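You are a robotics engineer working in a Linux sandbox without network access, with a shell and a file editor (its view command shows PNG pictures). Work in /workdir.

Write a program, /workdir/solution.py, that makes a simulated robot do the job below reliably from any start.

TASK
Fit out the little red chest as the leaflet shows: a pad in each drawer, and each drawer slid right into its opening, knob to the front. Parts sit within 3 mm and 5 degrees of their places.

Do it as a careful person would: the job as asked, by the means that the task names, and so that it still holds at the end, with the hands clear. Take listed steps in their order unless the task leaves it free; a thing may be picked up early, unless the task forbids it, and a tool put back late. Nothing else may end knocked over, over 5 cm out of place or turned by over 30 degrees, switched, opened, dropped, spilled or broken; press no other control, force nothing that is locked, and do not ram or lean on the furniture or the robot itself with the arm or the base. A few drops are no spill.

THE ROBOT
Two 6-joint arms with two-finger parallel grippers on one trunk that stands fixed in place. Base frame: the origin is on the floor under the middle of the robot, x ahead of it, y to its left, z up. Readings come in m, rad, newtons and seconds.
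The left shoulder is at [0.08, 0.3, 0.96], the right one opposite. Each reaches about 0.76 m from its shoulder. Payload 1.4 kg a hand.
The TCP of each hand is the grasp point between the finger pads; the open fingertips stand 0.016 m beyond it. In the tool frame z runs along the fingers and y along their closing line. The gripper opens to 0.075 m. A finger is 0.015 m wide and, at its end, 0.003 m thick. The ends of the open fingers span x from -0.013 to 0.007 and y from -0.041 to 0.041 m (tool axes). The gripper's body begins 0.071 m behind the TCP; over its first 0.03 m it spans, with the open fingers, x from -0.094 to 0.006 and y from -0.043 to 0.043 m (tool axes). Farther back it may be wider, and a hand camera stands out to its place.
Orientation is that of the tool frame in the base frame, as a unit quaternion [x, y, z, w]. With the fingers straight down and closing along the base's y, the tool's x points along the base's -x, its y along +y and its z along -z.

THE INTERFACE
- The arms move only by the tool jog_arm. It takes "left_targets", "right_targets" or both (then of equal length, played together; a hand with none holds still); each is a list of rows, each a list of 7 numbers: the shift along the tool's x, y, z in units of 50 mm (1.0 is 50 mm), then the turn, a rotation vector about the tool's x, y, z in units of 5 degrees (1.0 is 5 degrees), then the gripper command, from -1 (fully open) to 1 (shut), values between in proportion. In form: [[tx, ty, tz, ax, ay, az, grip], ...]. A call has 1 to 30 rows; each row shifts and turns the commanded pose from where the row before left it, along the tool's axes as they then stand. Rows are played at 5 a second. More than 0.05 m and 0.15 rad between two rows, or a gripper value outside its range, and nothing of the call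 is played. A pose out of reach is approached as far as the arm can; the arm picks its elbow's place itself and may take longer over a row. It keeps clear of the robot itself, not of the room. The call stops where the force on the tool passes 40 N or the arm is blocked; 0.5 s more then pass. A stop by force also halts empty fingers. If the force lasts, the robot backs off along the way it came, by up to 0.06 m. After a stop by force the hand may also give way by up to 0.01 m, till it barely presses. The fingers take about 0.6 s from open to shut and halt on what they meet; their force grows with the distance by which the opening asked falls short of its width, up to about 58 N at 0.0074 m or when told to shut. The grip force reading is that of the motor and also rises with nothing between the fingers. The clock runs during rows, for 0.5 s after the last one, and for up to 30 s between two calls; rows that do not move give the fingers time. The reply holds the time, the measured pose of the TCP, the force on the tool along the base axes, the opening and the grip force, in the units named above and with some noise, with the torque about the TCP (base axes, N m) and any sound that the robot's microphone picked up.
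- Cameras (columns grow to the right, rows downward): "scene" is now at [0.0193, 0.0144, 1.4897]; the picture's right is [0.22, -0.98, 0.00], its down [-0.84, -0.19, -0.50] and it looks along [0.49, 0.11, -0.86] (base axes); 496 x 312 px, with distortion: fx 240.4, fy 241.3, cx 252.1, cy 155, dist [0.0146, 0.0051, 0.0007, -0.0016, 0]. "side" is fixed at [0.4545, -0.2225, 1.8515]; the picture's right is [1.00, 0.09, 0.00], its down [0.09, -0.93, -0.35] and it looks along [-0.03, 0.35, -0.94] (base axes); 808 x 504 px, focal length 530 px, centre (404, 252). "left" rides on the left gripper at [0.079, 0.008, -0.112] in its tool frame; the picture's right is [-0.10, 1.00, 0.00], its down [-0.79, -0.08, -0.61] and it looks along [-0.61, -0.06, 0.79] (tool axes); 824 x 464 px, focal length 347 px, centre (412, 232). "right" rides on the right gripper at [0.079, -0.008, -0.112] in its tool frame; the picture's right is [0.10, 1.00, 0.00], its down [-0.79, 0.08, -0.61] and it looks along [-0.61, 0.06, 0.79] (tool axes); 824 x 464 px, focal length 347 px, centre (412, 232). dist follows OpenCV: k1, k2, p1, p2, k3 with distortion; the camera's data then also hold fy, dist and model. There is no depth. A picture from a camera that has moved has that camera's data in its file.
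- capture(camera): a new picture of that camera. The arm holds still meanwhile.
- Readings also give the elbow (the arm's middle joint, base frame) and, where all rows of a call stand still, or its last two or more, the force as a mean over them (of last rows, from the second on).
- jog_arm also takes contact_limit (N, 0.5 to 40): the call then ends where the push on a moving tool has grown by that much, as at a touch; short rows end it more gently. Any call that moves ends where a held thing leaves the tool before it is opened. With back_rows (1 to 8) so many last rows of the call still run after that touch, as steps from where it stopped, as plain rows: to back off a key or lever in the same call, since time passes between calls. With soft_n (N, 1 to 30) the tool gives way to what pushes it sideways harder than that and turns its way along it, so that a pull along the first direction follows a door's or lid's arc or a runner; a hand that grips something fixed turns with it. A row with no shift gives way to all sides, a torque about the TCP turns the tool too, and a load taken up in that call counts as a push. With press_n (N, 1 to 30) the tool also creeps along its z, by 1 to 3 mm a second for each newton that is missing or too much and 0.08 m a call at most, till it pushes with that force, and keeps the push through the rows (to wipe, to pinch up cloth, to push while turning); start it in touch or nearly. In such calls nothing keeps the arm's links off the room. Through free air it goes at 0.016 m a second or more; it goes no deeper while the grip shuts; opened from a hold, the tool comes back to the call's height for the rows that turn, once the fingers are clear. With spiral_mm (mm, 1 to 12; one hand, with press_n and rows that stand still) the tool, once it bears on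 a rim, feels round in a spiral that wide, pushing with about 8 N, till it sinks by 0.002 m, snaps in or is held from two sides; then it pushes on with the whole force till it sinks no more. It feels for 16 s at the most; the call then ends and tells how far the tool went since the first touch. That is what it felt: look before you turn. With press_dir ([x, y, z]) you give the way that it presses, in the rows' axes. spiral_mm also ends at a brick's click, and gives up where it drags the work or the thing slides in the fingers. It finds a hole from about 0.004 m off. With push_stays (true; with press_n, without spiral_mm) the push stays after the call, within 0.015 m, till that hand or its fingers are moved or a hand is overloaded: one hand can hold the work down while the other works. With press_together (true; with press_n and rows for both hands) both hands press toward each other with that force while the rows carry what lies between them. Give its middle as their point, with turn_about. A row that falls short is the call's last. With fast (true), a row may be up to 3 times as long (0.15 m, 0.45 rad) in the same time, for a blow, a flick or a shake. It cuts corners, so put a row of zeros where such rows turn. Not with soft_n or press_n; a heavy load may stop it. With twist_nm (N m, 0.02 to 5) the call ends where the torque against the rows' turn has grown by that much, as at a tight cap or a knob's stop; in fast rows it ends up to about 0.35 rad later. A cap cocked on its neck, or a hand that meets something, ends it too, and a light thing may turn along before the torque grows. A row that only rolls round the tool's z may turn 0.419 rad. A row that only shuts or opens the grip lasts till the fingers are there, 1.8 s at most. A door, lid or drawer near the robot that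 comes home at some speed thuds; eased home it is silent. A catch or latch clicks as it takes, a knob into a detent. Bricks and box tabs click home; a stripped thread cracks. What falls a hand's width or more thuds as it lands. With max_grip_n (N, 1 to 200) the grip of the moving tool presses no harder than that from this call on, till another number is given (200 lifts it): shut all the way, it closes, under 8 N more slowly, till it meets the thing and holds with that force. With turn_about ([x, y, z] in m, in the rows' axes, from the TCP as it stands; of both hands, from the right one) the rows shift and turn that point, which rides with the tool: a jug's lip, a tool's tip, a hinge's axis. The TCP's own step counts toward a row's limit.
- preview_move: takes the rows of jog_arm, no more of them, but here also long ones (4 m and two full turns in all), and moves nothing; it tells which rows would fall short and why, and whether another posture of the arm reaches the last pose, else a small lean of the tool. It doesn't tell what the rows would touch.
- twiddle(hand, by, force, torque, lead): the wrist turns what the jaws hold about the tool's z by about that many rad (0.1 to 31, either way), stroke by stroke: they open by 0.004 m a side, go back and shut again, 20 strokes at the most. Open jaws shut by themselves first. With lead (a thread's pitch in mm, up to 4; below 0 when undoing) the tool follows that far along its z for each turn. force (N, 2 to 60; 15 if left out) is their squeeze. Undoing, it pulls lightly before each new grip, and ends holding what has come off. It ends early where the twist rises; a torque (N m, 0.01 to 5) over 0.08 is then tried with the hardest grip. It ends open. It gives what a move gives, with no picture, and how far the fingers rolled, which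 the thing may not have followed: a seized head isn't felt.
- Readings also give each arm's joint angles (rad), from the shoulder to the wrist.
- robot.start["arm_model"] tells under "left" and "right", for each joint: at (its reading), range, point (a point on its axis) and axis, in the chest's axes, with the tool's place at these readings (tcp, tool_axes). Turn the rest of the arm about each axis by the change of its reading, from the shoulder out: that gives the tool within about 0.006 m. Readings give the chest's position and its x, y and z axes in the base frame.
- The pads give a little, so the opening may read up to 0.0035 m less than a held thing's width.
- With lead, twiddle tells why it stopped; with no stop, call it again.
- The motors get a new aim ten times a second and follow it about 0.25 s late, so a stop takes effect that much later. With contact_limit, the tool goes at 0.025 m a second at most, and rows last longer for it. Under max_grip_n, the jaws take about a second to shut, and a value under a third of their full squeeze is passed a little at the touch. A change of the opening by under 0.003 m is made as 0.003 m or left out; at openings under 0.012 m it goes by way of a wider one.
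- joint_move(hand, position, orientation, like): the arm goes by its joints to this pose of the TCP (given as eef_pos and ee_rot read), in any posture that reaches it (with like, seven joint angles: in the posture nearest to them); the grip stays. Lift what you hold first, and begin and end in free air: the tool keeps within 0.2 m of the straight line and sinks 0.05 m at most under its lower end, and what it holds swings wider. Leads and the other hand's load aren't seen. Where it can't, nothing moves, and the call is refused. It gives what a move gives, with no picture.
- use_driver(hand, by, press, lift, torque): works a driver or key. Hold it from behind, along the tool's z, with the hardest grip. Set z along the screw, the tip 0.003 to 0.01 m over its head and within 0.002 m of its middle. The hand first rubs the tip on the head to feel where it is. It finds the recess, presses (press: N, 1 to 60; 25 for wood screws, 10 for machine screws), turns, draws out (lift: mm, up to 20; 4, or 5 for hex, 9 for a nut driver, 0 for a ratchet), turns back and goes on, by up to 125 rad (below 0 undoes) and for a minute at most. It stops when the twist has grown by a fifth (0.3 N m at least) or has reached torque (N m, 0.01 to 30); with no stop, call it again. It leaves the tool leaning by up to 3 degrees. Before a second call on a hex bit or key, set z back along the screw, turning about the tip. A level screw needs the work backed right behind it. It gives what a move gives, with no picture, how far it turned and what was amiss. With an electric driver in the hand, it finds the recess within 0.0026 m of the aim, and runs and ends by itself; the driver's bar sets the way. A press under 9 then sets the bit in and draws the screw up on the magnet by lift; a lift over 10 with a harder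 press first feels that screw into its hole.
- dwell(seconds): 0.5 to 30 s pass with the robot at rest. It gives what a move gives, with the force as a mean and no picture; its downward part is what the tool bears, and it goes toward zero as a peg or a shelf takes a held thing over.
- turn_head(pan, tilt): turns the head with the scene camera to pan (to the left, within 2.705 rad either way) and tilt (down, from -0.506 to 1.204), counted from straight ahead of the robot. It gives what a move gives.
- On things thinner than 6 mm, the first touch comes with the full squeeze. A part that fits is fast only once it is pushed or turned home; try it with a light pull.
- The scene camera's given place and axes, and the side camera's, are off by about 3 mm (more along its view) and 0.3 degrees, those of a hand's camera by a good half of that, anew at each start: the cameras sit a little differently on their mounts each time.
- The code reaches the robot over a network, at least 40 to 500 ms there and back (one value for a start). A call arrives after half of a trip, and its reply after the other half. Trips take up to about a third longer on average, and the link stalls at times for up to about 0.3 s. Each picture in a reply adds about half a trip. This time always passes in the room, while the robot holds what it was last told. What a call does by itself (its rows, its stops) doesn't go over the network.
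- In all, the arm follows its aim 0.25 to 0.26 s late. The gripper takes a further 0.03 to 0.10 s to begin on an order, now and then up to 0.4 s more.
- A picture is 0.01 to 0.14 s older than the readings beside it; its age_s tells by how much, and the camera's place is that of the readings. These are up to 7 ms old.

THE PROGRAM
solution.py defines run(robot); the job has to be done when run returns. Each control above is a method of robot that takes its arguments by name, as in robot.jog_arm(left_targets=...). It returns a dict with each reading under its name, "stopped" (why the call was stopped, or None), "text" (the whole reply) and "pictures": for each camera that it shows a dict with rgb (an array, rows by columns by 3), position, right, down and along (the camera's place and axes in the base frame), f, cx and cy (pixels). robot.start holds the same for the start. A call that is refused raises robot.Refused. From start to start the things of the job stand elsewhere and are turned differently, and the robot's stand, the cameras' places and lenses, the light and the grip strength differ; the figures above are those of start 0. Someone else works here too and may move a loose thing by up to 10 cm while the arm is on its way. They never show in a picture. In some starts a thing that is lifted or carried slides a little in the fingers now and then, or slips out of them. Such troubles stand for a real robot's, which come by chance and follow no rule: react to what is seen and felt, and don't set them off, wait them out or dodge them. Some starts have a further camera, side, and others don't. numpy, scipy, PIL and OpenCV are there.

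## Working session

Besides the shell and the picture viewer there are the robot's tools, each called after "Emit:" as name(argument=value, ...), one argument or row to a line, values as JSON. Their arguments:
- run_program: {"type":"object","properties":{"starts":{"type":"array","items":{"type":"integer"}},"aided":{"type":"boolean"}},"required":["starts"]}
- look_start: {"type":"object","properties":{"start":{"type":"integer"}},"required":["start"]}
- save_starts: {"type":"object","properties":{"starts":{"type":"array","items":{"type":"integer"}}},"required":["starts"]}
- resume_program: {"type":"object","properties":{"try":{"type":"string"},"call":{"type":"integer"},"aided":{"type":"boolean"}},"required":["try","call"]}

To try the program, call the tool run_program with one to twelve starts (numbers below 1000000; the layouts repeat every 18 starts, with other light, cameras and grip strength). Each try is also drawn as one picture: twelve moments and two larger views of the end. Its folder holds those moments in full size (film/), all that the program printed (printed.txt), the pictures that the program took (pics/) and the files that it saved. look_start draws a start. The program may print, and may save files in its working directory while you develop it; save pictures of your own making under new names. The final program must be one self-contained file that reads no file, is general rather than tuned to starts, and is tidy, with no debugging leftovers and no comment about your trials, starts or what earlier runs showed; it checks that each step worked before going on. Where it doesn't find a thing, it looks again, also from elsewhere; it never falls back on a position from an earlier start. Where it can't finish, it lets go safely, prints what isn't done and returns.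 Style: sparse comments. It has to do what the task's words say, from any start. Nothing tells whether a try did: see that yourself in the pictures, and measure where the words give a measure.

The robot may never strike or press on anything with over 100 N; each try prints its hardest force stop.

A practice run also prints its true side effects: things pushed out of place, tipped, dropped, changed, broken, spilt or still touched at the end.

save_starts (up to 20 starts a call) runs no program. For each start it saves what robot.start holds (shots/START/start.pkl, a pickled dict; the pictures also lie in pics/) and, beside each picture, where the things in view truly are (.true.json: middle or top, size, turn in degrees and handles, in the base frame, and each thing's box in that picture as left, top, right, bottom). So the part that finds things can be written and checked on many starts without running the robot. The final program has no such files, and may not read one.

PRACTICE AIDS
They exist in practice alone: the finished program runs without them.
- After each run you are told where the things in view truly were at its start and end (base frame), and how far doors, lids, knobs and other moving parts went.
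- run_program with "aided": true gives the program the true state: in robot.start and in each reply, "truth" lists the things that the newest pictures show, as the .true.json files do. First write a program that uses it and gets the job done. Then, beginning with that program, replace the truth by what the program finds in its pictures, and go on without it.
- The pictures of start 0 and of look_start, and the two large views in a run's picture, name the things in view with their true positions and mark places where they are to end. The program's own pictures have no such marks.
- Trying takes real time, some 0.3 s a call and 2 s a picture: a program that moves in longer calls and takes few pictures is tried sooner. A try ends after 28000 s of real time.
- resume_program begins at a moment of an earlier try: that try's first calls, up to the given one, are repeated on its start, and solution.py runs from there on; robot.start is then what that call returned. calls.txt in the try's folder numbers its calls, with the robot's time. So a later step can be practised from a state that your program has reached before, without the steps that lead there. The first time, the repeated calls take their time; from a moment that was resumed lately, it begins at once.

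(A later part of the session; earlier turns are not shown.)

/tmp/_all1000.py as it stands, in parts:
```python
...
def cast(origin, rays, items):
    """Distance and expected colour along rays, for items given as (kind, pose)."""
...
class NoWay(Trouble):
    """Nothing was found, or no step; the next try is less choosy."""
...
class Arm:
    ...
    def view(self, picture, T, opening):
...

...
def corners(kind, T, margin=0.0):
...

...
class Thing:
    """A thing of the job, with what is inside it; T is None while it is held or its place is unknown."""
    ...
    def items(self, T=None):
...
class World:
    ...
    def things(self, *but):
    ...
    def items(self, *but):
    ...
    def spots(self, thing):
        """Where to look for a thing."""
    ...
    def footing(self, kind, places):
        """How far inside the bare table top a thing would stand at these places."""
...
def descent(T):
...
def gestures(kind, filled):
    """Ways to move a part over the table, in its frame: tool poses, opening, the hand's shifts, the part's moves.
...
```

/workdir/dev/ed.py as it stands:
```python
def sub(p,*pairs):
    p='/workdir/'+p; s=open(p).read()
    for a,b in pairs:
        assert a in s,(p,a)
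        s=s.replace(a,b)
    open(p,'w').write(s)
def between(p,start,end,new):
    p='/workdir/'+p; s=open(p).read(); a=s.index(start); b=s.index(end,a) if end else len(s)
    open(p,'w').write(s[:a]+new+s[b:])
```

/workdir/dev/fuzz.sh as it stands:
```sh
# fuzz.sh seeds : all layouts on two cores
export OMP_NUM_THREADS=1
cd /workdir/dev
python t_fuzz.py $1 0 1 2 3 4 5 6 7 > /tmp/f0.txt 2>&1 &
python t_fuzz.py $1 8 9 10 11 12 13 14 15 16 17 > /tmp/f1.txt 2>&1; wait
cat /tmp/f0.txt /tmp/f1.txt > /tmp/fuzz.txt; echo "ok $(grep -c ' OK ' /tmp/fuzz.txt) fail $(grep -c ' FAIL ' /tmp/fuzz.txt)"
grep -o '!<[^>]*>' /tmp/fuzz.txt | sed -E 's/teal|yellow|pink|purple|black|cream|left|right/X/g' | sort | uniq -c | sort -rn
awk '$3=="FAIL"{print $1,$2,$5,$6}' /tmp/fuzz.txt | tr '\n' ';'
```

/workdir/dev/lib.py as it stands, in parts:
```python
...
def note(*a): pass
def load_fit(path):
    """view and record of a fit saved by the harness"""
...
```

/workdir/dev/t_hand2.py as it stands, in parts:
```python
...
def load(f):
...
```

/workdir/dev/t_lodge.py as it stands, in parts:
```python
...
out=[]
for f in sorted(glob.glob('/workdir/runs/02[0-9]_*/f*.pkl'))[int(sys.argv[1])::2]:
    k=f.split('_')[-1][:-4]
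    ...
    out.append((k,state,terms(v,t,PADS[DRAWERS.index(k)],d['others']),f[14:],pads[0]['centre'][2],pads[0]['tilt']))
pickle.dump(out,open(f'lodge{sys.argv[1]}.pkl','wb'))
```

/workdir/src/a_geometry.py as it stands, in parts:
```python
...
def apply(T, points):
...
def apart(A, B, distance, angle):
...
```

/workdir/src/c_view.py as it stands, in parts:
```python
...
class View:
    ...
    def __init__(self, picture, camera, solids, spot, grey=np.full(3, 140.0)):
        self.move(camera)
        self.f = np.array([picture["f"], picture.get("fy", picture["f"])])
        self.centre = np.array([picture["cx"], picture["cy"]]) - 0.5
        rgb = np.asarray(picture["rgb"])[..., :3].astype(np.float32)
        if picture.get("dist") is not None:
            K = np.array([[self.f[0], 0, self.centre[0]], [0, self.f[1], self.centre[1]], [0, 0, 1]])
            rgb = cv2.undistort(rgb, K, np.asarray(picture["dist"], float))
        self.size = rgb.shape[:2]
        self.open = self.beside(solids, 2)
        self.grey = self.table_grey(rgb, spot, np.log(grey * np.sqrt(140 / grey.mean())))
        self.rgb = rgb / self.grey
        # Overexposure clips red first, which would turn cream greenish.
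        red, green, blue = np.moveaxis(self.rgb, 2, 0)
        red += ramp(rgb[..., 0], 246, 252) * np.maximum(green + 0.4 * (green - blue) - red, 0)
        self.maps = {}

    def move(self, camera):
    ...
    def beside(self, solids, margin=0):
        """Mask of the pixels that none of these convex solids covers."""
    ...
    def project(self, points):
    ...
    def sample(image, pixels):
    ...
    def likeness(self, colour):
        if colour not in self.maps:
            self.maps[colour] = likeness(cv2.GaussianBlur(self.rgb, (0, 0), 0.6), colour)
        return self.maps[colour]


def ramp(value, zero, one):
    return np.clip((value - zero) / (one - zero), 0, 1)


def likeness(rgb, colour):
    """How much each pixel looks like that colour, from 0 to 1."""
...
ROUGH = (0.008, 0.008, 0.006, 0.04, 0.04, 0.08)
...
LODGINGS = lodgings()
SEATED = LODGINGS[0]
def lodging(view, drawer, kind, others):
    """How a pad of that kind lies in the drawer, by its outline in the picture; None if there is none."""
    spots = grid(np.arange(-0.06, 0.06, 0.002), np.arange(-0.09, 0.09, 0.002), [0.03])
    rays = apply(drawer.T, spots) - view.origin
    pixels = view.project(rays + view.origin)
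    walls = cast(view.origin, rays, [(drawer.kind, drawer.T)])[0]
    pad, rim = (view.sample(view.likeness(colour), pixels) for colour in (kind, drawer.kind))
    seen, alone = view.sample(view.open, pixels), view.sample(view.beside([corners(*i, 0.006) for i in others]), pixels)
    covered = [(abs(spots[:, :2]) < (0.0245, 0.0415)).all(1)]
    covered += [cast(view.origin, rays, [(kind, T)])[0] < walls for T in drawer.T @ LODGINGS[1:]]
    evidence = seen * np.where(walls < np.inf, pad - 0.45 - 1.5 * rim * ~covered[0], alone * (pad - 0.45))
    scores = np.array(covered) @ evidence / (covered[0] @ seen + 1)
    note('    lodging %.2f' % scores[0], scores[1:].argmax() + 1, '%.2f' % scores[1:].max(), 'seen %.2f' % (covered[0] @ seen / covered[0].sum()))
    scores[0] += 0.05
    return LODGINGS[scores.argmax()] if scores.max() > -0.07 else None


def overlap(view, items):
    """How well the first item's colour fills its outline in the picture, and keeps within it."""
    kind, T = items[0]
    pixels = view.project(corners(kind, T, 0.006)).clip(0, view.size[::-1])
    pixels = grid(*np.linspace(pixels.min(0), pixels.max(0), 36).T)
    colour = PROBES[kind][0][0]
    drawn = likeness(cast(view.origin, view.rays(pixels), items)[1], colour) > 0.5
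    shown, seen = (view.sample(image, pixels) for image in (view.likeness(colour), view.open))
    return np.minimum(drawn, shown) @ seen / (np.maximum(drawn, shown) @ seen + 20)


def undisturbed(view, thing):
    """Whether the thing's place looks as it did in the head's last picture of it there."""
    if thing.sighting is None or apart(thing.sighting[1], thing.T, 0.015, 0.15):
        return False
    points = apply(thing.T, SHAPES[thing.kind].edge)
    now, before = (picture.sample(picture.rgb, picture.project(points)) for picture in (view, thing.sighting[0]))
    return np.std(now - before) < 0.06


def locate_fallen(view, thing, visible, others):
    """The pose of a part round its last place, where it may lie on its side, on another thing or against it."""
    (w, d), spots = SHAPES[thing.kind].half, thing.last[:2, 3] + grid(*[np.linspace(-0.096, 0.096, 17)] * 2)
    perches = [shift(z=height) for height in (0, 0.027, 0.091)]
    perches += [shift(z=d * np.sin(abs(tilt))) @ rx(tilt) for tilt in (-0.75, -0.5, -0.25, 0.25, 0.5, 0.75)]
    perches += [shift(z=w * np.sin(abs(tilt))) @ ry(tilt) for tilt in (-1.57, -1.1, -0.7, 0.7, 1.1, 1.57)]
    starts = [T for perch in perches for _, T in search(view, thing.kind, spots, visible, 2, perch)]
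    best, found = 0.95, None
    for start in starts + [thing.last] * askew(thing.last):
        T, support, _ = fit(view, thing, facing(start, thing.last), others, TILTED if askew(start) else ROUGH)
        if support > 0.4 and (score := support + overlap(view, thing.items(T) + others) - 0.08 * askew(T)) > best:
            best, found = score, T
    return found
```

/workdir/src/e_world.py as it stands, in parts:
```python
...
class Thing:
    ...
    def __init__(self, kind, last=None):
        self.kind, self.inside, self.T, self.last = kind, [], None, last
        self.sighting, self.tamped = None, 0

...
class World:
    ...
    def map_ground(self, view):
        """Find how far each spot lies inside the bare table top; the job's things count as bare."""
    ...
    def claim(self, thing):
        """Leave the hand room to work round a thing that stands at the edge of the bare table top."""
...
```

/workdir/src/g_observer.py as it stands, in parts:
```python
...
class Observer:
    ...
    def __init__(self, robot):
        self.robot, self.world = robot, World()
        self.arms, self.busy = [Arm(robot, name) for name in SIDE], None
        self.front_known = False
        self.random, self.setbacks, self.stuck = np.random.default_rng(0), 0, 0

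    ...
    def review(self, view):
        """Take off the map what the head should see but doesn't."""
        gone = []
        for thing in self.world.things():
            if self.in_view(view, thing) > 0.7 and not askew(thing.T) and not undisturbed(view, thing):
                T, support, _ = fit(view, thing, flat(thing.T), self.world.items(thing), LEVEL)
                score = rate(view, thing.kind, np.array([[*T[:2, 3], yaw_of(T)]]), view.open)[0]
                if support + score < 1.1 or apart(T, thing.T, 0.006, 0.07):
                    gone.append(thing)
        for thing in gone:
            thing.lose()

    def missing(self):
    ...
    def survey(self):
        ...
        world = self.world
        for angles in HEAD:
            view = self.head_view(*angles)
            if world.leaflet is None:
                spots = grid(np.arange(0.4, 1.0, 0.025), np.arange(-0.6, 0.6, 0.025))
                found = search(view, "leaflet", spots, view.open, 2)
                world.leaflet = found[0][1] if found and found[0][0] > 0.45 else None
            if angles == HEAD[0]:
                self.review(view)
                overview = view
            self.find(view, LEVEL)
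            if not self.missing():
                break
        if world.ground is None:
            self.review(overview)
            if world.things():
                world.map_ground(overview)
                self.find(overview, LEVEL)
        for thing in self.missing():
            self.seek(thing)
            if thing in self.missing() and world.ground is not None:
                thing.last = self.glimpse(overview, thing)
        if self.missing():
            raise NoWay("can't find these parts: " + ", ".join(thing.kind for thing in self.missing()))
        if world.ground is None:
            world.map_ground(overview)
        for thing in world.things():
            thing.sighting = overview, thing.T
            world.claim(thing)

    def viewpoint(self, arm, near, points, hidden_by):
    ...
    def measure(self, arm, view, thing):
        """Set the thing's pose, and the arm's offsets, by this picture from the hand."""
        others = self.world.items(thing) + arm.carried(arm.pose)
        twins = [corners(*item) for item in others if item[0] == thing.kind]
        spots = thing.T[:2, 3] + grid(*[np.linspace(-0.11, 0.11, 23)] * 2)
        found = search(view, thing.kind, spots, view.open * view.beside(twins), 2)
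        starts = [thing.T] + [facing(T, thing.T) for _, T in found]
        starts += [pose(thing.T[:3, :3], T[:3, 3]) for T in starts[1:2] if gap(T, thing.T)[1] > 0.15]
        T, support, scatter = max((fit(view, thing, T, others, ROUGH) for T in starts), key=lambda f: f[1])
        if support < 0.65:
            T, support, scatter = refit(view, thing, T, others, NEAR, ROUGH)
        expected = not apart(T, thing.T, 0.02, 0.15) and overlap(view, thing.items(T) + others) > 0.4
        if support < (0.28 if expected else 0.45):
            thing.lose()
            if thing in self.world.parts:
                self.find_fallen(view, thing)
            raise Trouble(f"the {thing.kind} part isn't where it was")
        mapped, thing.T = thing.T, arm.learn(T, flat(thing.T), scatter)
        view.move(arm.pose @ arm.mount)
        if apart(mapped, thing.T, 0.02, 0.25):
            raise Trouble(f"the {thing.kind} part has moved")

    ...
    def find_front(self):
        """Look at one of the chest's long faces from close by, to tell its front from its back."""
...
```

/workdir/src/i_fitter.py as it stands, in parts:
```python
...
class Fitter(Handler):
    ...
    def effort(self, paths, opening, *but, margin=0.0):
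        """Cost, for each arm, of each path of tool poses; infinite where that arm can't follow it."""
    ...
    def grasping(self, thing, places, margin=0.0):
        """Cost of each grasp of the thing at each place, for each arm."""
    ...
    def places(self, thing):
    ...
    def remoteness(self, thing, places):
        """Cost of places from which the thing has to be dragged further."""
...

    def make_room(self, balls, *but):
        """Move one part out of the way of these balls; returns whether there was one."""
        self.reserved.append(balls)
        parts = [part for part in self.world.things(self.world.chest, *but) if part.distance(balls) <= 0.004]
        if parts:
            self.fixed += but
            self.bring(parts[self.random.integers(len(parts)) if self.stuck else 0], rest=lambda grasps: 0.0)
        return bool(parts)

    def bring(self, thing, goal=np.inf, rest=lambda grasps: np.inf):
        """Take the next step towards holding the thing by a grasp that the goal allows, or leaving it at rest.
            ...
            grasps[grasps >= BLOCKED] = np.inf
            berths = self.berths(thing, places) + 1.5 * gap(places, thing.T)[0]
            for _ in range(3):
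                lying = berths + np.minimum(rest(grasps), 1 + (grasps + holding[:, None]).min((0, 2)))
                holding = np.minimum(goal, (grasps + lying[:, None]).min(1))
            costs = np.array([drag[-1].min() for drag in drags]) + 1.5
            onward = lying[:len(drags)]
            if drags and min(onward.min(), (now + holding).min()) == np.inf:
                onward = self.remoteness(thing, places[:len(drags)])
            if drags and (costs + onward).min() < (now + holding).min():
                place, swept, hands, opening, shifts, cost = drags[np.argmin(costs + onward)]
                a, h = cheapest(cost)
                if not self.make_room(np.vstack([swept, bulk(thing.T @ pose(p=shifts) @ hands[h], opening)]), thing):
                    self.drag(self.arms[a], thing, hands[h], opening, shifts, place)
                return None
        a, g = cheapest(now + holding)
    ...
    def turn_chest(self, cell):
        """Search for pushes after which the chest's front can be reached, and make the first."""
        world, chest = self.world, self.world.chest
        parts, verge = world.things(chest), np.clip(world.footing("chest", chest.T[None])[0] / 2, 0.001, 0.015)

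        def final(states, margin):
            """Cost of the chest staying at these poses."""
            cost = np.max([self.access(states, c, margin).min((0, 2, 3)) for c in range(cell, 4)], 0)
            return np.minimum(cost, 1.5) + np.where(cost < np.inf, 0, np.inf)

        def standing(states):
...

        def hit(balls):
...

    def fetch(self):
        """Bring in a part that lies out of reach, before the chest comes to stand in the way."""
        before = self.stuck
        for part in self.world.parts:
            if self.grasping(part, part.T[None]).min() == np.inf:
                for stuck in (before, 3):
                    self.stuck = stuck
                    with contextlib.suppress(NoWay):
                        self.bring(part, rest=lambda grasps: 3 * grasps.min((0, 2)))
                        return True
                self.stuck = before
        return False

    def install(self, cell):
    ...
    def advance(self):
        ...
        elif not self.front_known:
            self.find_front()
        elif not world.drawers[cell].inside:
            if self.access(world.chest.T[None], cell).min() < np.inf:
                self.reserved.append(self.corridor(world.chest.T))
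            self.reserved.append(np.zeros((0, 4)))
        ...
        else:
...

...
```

View /workdir/dev/a.png

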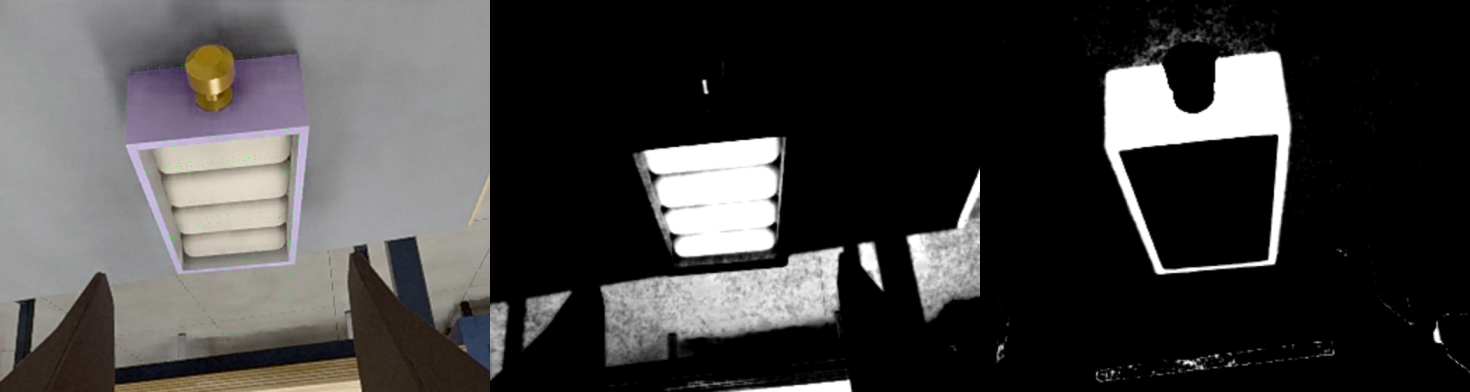

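```bash
cd /workdir/dev; python - <<'EOF'
from ed import *
sub('src/c_view.py',
('''        self.maps = {}
''','''        self.dazzled, self.maps = ramp(rgb.max(2), 246, 253), {}
'''),
('''        return self.maps[colour]
''','''        return self.maps[colour]

    def telling(self, colour):
        """The pixels' weights as evidence: overexposed ones don't speak against a light colour."""
        return self.open * (1 - (colour != "black") * self.dazzled * (1 - self.likeness(colour)))
'''),
('for image in (view.likeness(colour), view.open))','for image in (view.likeness(colour), view.telling(colour)))'))
between('src/c_view.py','    pad, rim = (view.sample','    note(','''    images = view.likeness(kind), view.likeness(drawer.kind), view.telling(kind), view.open
    pad, rim, telling, seen = (view.sample(image, pixels) for image in images)
    alone = view.sample(view.beside([corners(*item, 0.006) for item in others]), pixels)
    covered = [(abs(spots[:, :2]) < (0.0245, 0.0415)).all(1)]
    covered += [cast(view.origin, rays, [(kind, T)])[0] < walls for T in drawer.T @ LODGINGS[1:]]
    evidence = telling * (pad - 0.45) * np.where(walls < np.inf, 1, alone)
    evidence -= 3 * seen * rim * (walls < np.inf) * ~covered[0]
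    scores = np.array(covered) @ evidence / (covered[0] @ seen + 1)
''')
sub('src/c_view.py',('scores[0] += 0.05','scores[0] += 0.04'))
sub('src/g_observer.py',('''overlap(view, thing.items(T) + others) > 0.4
        if support < (0.28''','''overlap(view, thing.items(T) + others) > 0.25
        if support < (0.28'''))
sub('src/i_fitter.py',('''                onward = self.remoteness(thing, places[:len(drags)])
''','''                onward, here = np.split(self.remoteness(thing, np.r_[places[:len(drags)], thing.T[None]]), [-1])
                onward[onward > here - 0.08 * max(4 - self.stuck, 0)] = np.inf
'''),
('''        parts, verge = world.things(chest), np.clip(world.footing("chest", chest.T[None])[0] / 2, 0.001, 0.015)
''','''        parts, verge = world.things(chest), np.clip(world.footing("chest", chest.T[None])[0] / 2, 0.001, 0.015)
        remote = self.remote()
'''),
('''            return np.minimum(cost, 1.5) + np.where(cost < np.inf, 0, np.inf)
''','''            hindrance = sum(np.maximum(0.36 - gap(states, part.T)[0], 0) for part in remote)
            return np.minimum(cost, 1.5) + np.where(cost < np.inf, 15 * hindrance, np.inf)
'''),
('''    def fetch(self):
        """Bring in a part that lies out of reach, before the chest comes to stand in the way."""
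        before = self.stuck
        for part in self.world.parts:
            if self.grasping(part, part.T[None]).min() == np.inf:
                for stuck in (before, 3):
                    self.stuck = stuck
                    with contextlib.suppress(NoWay):
                        self.bring(part, rest=lambda grasps: 3 * grasps.min((0, 2)))
                        return True
                self.stuck = before
        return False
''','''    def fetch(self):
        """Bring in a part that lies out of reach, before the chest comes to stand in the way."""
        before = self.stuck
        for part, stuck in itertools.product(self.remote(), (before, 2)):
            self.stuck = stuck
            with contextlib.suppress(NoWay):
                self.bring(part, rest=lambda grasps: 3 * grasps.min((0, 2)))
                return True
        self.stuck = before
        return False
'''),
('''    def make_room(self, balls, *but):''','''    def remote(self):
        """The parts that can't be grasped where they are."""
        return [part for part in self.world.parts if self.grasping(part, part.T[None]).min() == np.inf]

    def make_room(self, balls, *but):'''),
('''            self.find_front()
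        elif not world.drawers[cell].inside:''','''            self.find_front()
        elif self.stuck > 4 and self.stuck % 2:
            self.turn_chest(cell)
        elif not world.drawers[cell].inside:'''))
EOF
cat > t_lodge2.py <<'EOF'
from lib import *
import lib
cur=[]; lib.note=lambda *a: cur.append(a); out=[]
for f in sorted(glob.glob('/workdir/runs/02[0-9]_*/f*.pkl'))[int(sys.argv[1])::2]:
    k=f.split('_')[-1][:-4]
    if k not in DRAWERS: continue
    d=pickle.load(open(f,'rb'))
    if d['spread']!=ROUGH or d['result'][1]<0.45 or not d['truth'] or d['result'][0][2,3]>0.75: continue
    T=d['result'][0]; pads=[t for t in d['truth'] if 'pad' in t['name'] and np.hypot(*(np.array(t['centre'][:2])-T[:2,3]))<0.025 and t['centre'][2]<0.78]
    if not pads and any(not isinstance(o[0],str) for o in d['others']): continue
    state='empty' if not pads else 'seated' if max(p['centre'][2] for p in pads)<0.7555 else 'lodged'
    try: v,d=load_fit(f)
    except Exception: continue
    t=Thing(k); t.T=T; cur.clear(); r=lodging(v,t,PADS[DRAWERS.index(k)],d['others'])
    got='empty' if r is None else 'seated' if np.allclose(r,SEATED) else 'lodged'
    out.append((k,state,got,float(cur[0][0].split()[1]),float(cur[0][2]),f[14:]))
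pickle.dump(out,open(f'lodge{sys.argv[1]}.pkl','wb'))
EOF
export OMP_NUM_THREADS=1; (python t_lodge2.py 0 & python t_lodge2.py 1; wait)
python - <<'EOF'
import pickle,collections
rows=pickle.load(open('lodge0.pkl','rb'))+pickle.load(open('lodge1.pkl','rb'))
print(collections.Counter((r[1],r[2]) for r in rows))
for r in rows:
    if r[1]!=r[2] and '024_start12/f0' not in r[-1]: print(r)
EOF
```

```text
Counter({('seated', 'seated'): 699, ('empty', 'empty'): 90, ('lodged', 'lodged'): 23, ('lodged', 'seated'): 20, ('empty', 'lodged'): 4})
('pink', 'lodged', 'seated', 0.25, 0.27, '024_start7/f0459_pink.pkl')
('yellow', 'empty', 'lodged', -0.08, 0.29, '026_start113/f0059_yellow.pkl')
('teal', 'empty', 'lodged', -0.45, -0.04, '027_start202/f0015_teal.pkl')
('pink', 'empty', 'lodged', -0.25, 0.07, '022_start2/f0285_pink.pkl')
('purple', 'empty', 'lodged', -0.27, -0.02, '027_start203/f0129_purple.pkl')
```

```bash
cd /workdir; diff -rq src src_bak027; grep -n "def remote\|hindrance\|self.stuck > 4\|onward > here" src/i_fitter.py; sed -n '/^def lodging(view/,/^def overlap/p' src/c_view.py; cd dev; python -c "import lib; print('ok')"
```

```text
Files src/a_geometry.py and src_bak027/a_geometry.py differ
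Files src/c_view.py and src_bak027/c_view.py differ
Files src/e_world.py and src_bak027/e_world.py differ
Files src/f_motions.py and src_bak027/f_motions.py differ
Files src/g_observer.py and src_bak027/g_observer.py differ
Files src/h_handler.py and src_bak027/h_handler.py differ
Files src/i_fitter.py and src_bak027/i_fitter.py differ
97:    def remoteness(self, thing, places):
104:    def remote(self):
138:                onward[onward > here - 0.08 * max(4 - self.stuck, 0)] = np.inf
221:            hindrance = sum(np.maximum(0.36 - gap(states, part.T)[0], 0) for part in remote)
222:            return np.minimum(cost, 1.5) + np.where(cost < np.inf, 15 * hindrance, np.inf)
331:        elif self.stuck > 4 and self.stuck % 2:
def lodging(view, drawer, kind, others):
    """How a pad of that kind lies in the drawer, by its outline in the picture; None if there is none."""
    spots = grid(np.arange(-0.06, 0.06, 0.002), np.arange(-0.09, 0.09, 0.002), [0.03])
    rays = apply(drawer.T, spots) - view.origin
    pixels = view.project(rays + view.origin)
    walls = cast(view.origin, rays, [(drawer.kind, drawer.T)])[0]
    images = view.likeness(kind), view.likeness(drawer.kind), view.telling(kind), view.open
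    pad, rim, telling, seen = (view.sample(image, pixels) for image in images)
    alone = view.sample(view.beside([corners(*item, 0.006) for item in others]), pixels)
    covered = [(abs(spots[:, :2]) < (0.0245, 0.0415)).all(1)]
    covered += [cast(view.origin, rays, [(kind, T)])[0] < walls for T in drawer.T @ LODGINGS[1:]]
    evidence = telling * (pad - 0.45) * np.where(walls < np.inf, 1, alone)
    evidence -= 3 * seen * rim * (walls < np.inf) * ~covered[0]
    scores = np.array(covered) @ evidence / (covered[0] @ seen + 1)
    note('    lodging %.2f' % scores[0], scores[1:].argmax() + 1, '%.2f' % scores[1:].max(), 'seen %.2f' % (covered[0] @ seen / covered[0].sum()))
    scores[0] += 0.04
    return LODGINGS[scores.argmax()] if scores.max() > -0.07 else None


def overlap(view, items):
ok
```

```bash
cd /workdir/dev; python - <<'EOF'
from ed import *
between('src/i_fitter.py','    def remoteness(','    def remote(self)','''    def remoteness(self, thing, places):
        """Cost of places from which the thing has to be dragged further; infinite if they gain nothing."""
        places = np.concatenate([thing.T[None], places])
        hands, opening, *_ = gestures(thing.kind, bool(thing.inside))[0]
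        far = 20 * np.hypot(places[:, 0, 3] - 0.4, np.maximum(abs(places[:, 1, 3]) - 0.3, 0))
        cost = far + self.effort(descent(places[:, None] @ hands), opening, thing).min((0, 2))
        cost[self.world.footing(thing.kind, places) < 0.005] = np.inf
        gains = (cost < cost[0] - 0.08 * max(4 - self.stuck, 0)) & (far < far[0] + 0.3)
        return np.where(gains, cost, np.inf)[1:]

''')
sub('src/i_fitter.py',('''                onward, here = np.split(self.remoteness(thing, np.r_[places[:len(drags)], thing.T[None]]), [-1])
                onward[onward > here - 0.08 * max(4 - self.stuck, 0)] = np.inf
''','''                onward = self.remoteness(thing, places[:len(drags)])
'''))
EOF
nohup bash fuzz.sh 0,1,2,3 > /tmp/fz.out 2>&1 &
sleep 570; cat /tmp/fz.out; wc -l /tmp/f0.txt /tmp/f1.txt
```

```text
   21 /tmp/f0.txt
   25 /tmp/f1.txt
   46 total
```

```bash
cd /workdir/dev; grep -vE "^      fit|in-hand|^    lodging|^    out|^ 0\.|^  0" ../runs/028_start221/log.txt | grep -B3 -E "!!" | sed -E 's/\[([0-9. ]{0,20})[^]]*\]/[\1]/' | cut -c1-140 | head -40; for s in 216 229 221; do grep -B14 "missed its" ../runs/028_start$s/log.txt | grep -E "slide|miss|in-hand|fit.*chest" | cut -c1-130; done
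```

```text
    survey 178 yellow (402,-77,-88) > (401,-51,-175) | 
 178 pick right yellow (401,-51,-175) g7
    measure 182 yellow [0.31 0.78 0.33 0.31] (401,-51,-175) > (422,-72,-88) | drawer(426,-68,-88 z15)
   !! pick the yellow part has moved
    survey 187 yellow (422,-72,-88) > (401,-51,-175) | 
 187 pick right yellow (401,-51,-175) g7
    measure 191 yellow [0.32 0.79 0.35 0.29] (401,-51,-175) > (422,-72,-88) | drawer(426,-68,-88 z15)
   !! pick the yellow part has moved
    survey 197 yellow (422,-72,-88) > (401,-51,-175) | 
 197 pick right yellow (401,-51,-175) g7
    measure 201 yellow [0.32 0.79 0.46 0.3 ] (401,-51,-175) > (422,-72,-88) | drawer(426,-68,-88 z15)
   !! pick the yellow part has moved
    survey 207 yellow (422,-72,-88) > (401,-51,-175) | 
 207 pick right yellow (401,-51,-175) g7
    measure 211 yellow [0.33 0.82 0.36 0.34] (401,-51,-175) > (423,-73,-88) | drawer(426,-68,-88 z15)
   !! pick the yellow part has moved
    survey 217 yellow (423,-73,-88) > (401,-51,-176) | 
 217 pick right yellow (401,-51,-176) g7
    measure 221 yellow [0.32 0.82 0.31 0.32] (401,-51,-176) > (423,-72,-88) | drawer(426,-68,-88 z15)
   !! pick the yellow part has moved
--
 339 slide right cell 0 side 1 (402,24,22)
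    measure 341 chest [0.77 0.77 0.42] (402,24,22) > (401,20,23) | chest(404,22,22 z45)
    miss [ 2.5 ]
   !! slide the teal drawer missed its opening
      in-hand error [-0.5  2.   0.3] tilt est 7 true 7
      fit 250 chest 0.84 moved -0.3 -1.5 0.5 / -0.0 -0.1 0.1
      fit 250 chest 0.85 moved 0.1 -0.3 0.1 / 0.1 -0.0 -0.0
      in-hand error [-0.6  2.5  0.6] tilt est 7 true 7
      fit 252 chest 0.83 moved 0.4 5.2 0.2 / -0.4 0.1 1.4
      fit 252 chest 0.85 moved -0.9 1.1 -0.1 / 0.0 0.1 1.1
      in-hand error [ 0.7  3.4 -0.5] tilt est 3 true 2
    miss [ -0.8 -10.2  -3.1]
   !! slide the yellow drawer missed its opening
      in-hand error [ 0.3  2.2 -0.2] tilt est 7 true 7
      fit 168 chest 0.77 moved -0.1 -0.6 -0.3 / -0.0 -0.1 0.4
      fit 168 chest 0.77 moved -0.1 0.1 0.1 / 0.1 -0.0 0.2
      in-hand error [-0.4  2.7 -0.6] tilt est 7 true 7
      fit 170 chest 0.29 moved 6.8 -0.9 2.9 / -0.3 -0.6 1.5
      fit 170 chest 0.56 moved 9.2 6.9 -0.8 / 0.6 -0.7 2.0
      in-hand error [12.9 16.8 -2.9] tilt est 8 true 7
    miss [-14.7  -7.5   2. ]
   !! slide the yellow drawer missed its opening
      in-hand error [-0.6  2.6  0. ] tilt est 7 true 7
      fit 350 chest 0.77 moved 0.8 -2.0 0.4 / 0.1 -0.2 0.2
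      fit 350 chest 0.78 moved -0.2 -0.4 0.1 / 0.0 0.0 0.3
      in-hand error [-1.5  3.8  0.1] tilt est 7 true 7
      fit 352 chest 0.73 moved -1.6 3.6 0.9 / -0.2 0.1 -0.7
      fit 352 chest 0.76 moved 1.9 2.8 -0.5 / -0.0 -0.1 -1.7
      in-hand error [-1.6  6.5 -0.9] tilt est 2 true 2
    miss [ 2.5 -8.  -1.8]
   !! slide the teal drawer missed its opening
```

```bash
cat /tmp/fz.out; wc -l /tmp/f0.txt /tmp/f1.txt; pgrep -fa t_fuzz | head -3; cd /workdir/dev; python - <<'EOF'
from ed import *
between('src/c_view.py','def undisturbed(','def locate_fallen(','''def undisturbed(view, earlier, thing):
    """Whether the thing was sighted at its place, and that place looks as it did in the earlier picture."""
    if earlier is None or thing.sighted is None or apart(thing.sighted, thing.T, 0.015, 0.15):
        return False
    points = apply(thing.T, SHAPES[thing.kind].edge)
    now, before = (picture.sample(picture.rgb, picture.project(points)) for picture in (view, earlier))
    return np.std(now - before) < 0.06


''')
sub('src/e_world.py',('self.sighting, self.tamped = None, 0','self.sighted, self.tamped = None, 0'))
sub('src/g_observer.py',
('        self.front_known = False\n        self.random','        self.front_known, self.overview = False, None\n        self.random'),
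('not undisturbed(view, thing):','not undisturbed(view, self.overview, thing):'),
('''                self.review(view)
                overview = view
''','''                self.review(view)
                overview = view
'''),
('''        if self.missing():
            raise NoWay("can't find these parts: " + ", ".join(thing.kind for thing in self.missing()))
        if world.ground is None:
            world.map_ground(overview)
        for thing in world.things():
            thing.sighting = overview, thing.T
            world.claim(thing)
''','''        self.overview = overview
        for thing in world.things():
            thing.sighted = thing.T
        if self.missing():
            raise NoWay("can't find these parts: " + ", ".join(thing.kind for thing in self.missing()))
        if world.ground is None:
            world.map_ground(overview)
        for thing in world.things():
            world.claim(thing)
'''),
('''        view.move(arm.pose @ arm.mount)
''','''        thing.sighted = thing.T
        view.move(arm.pose @ arm.mount)
'''))
EOF
python -c "import lib"
```

```text
ok 72 fail 0
     20 !<missed>
     12 !<dropped>
     10 !<no way to get a pad into the X drawer>
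   32 /tmp/f0.txt
   40 /tmp/f1.txt
   72 total
```

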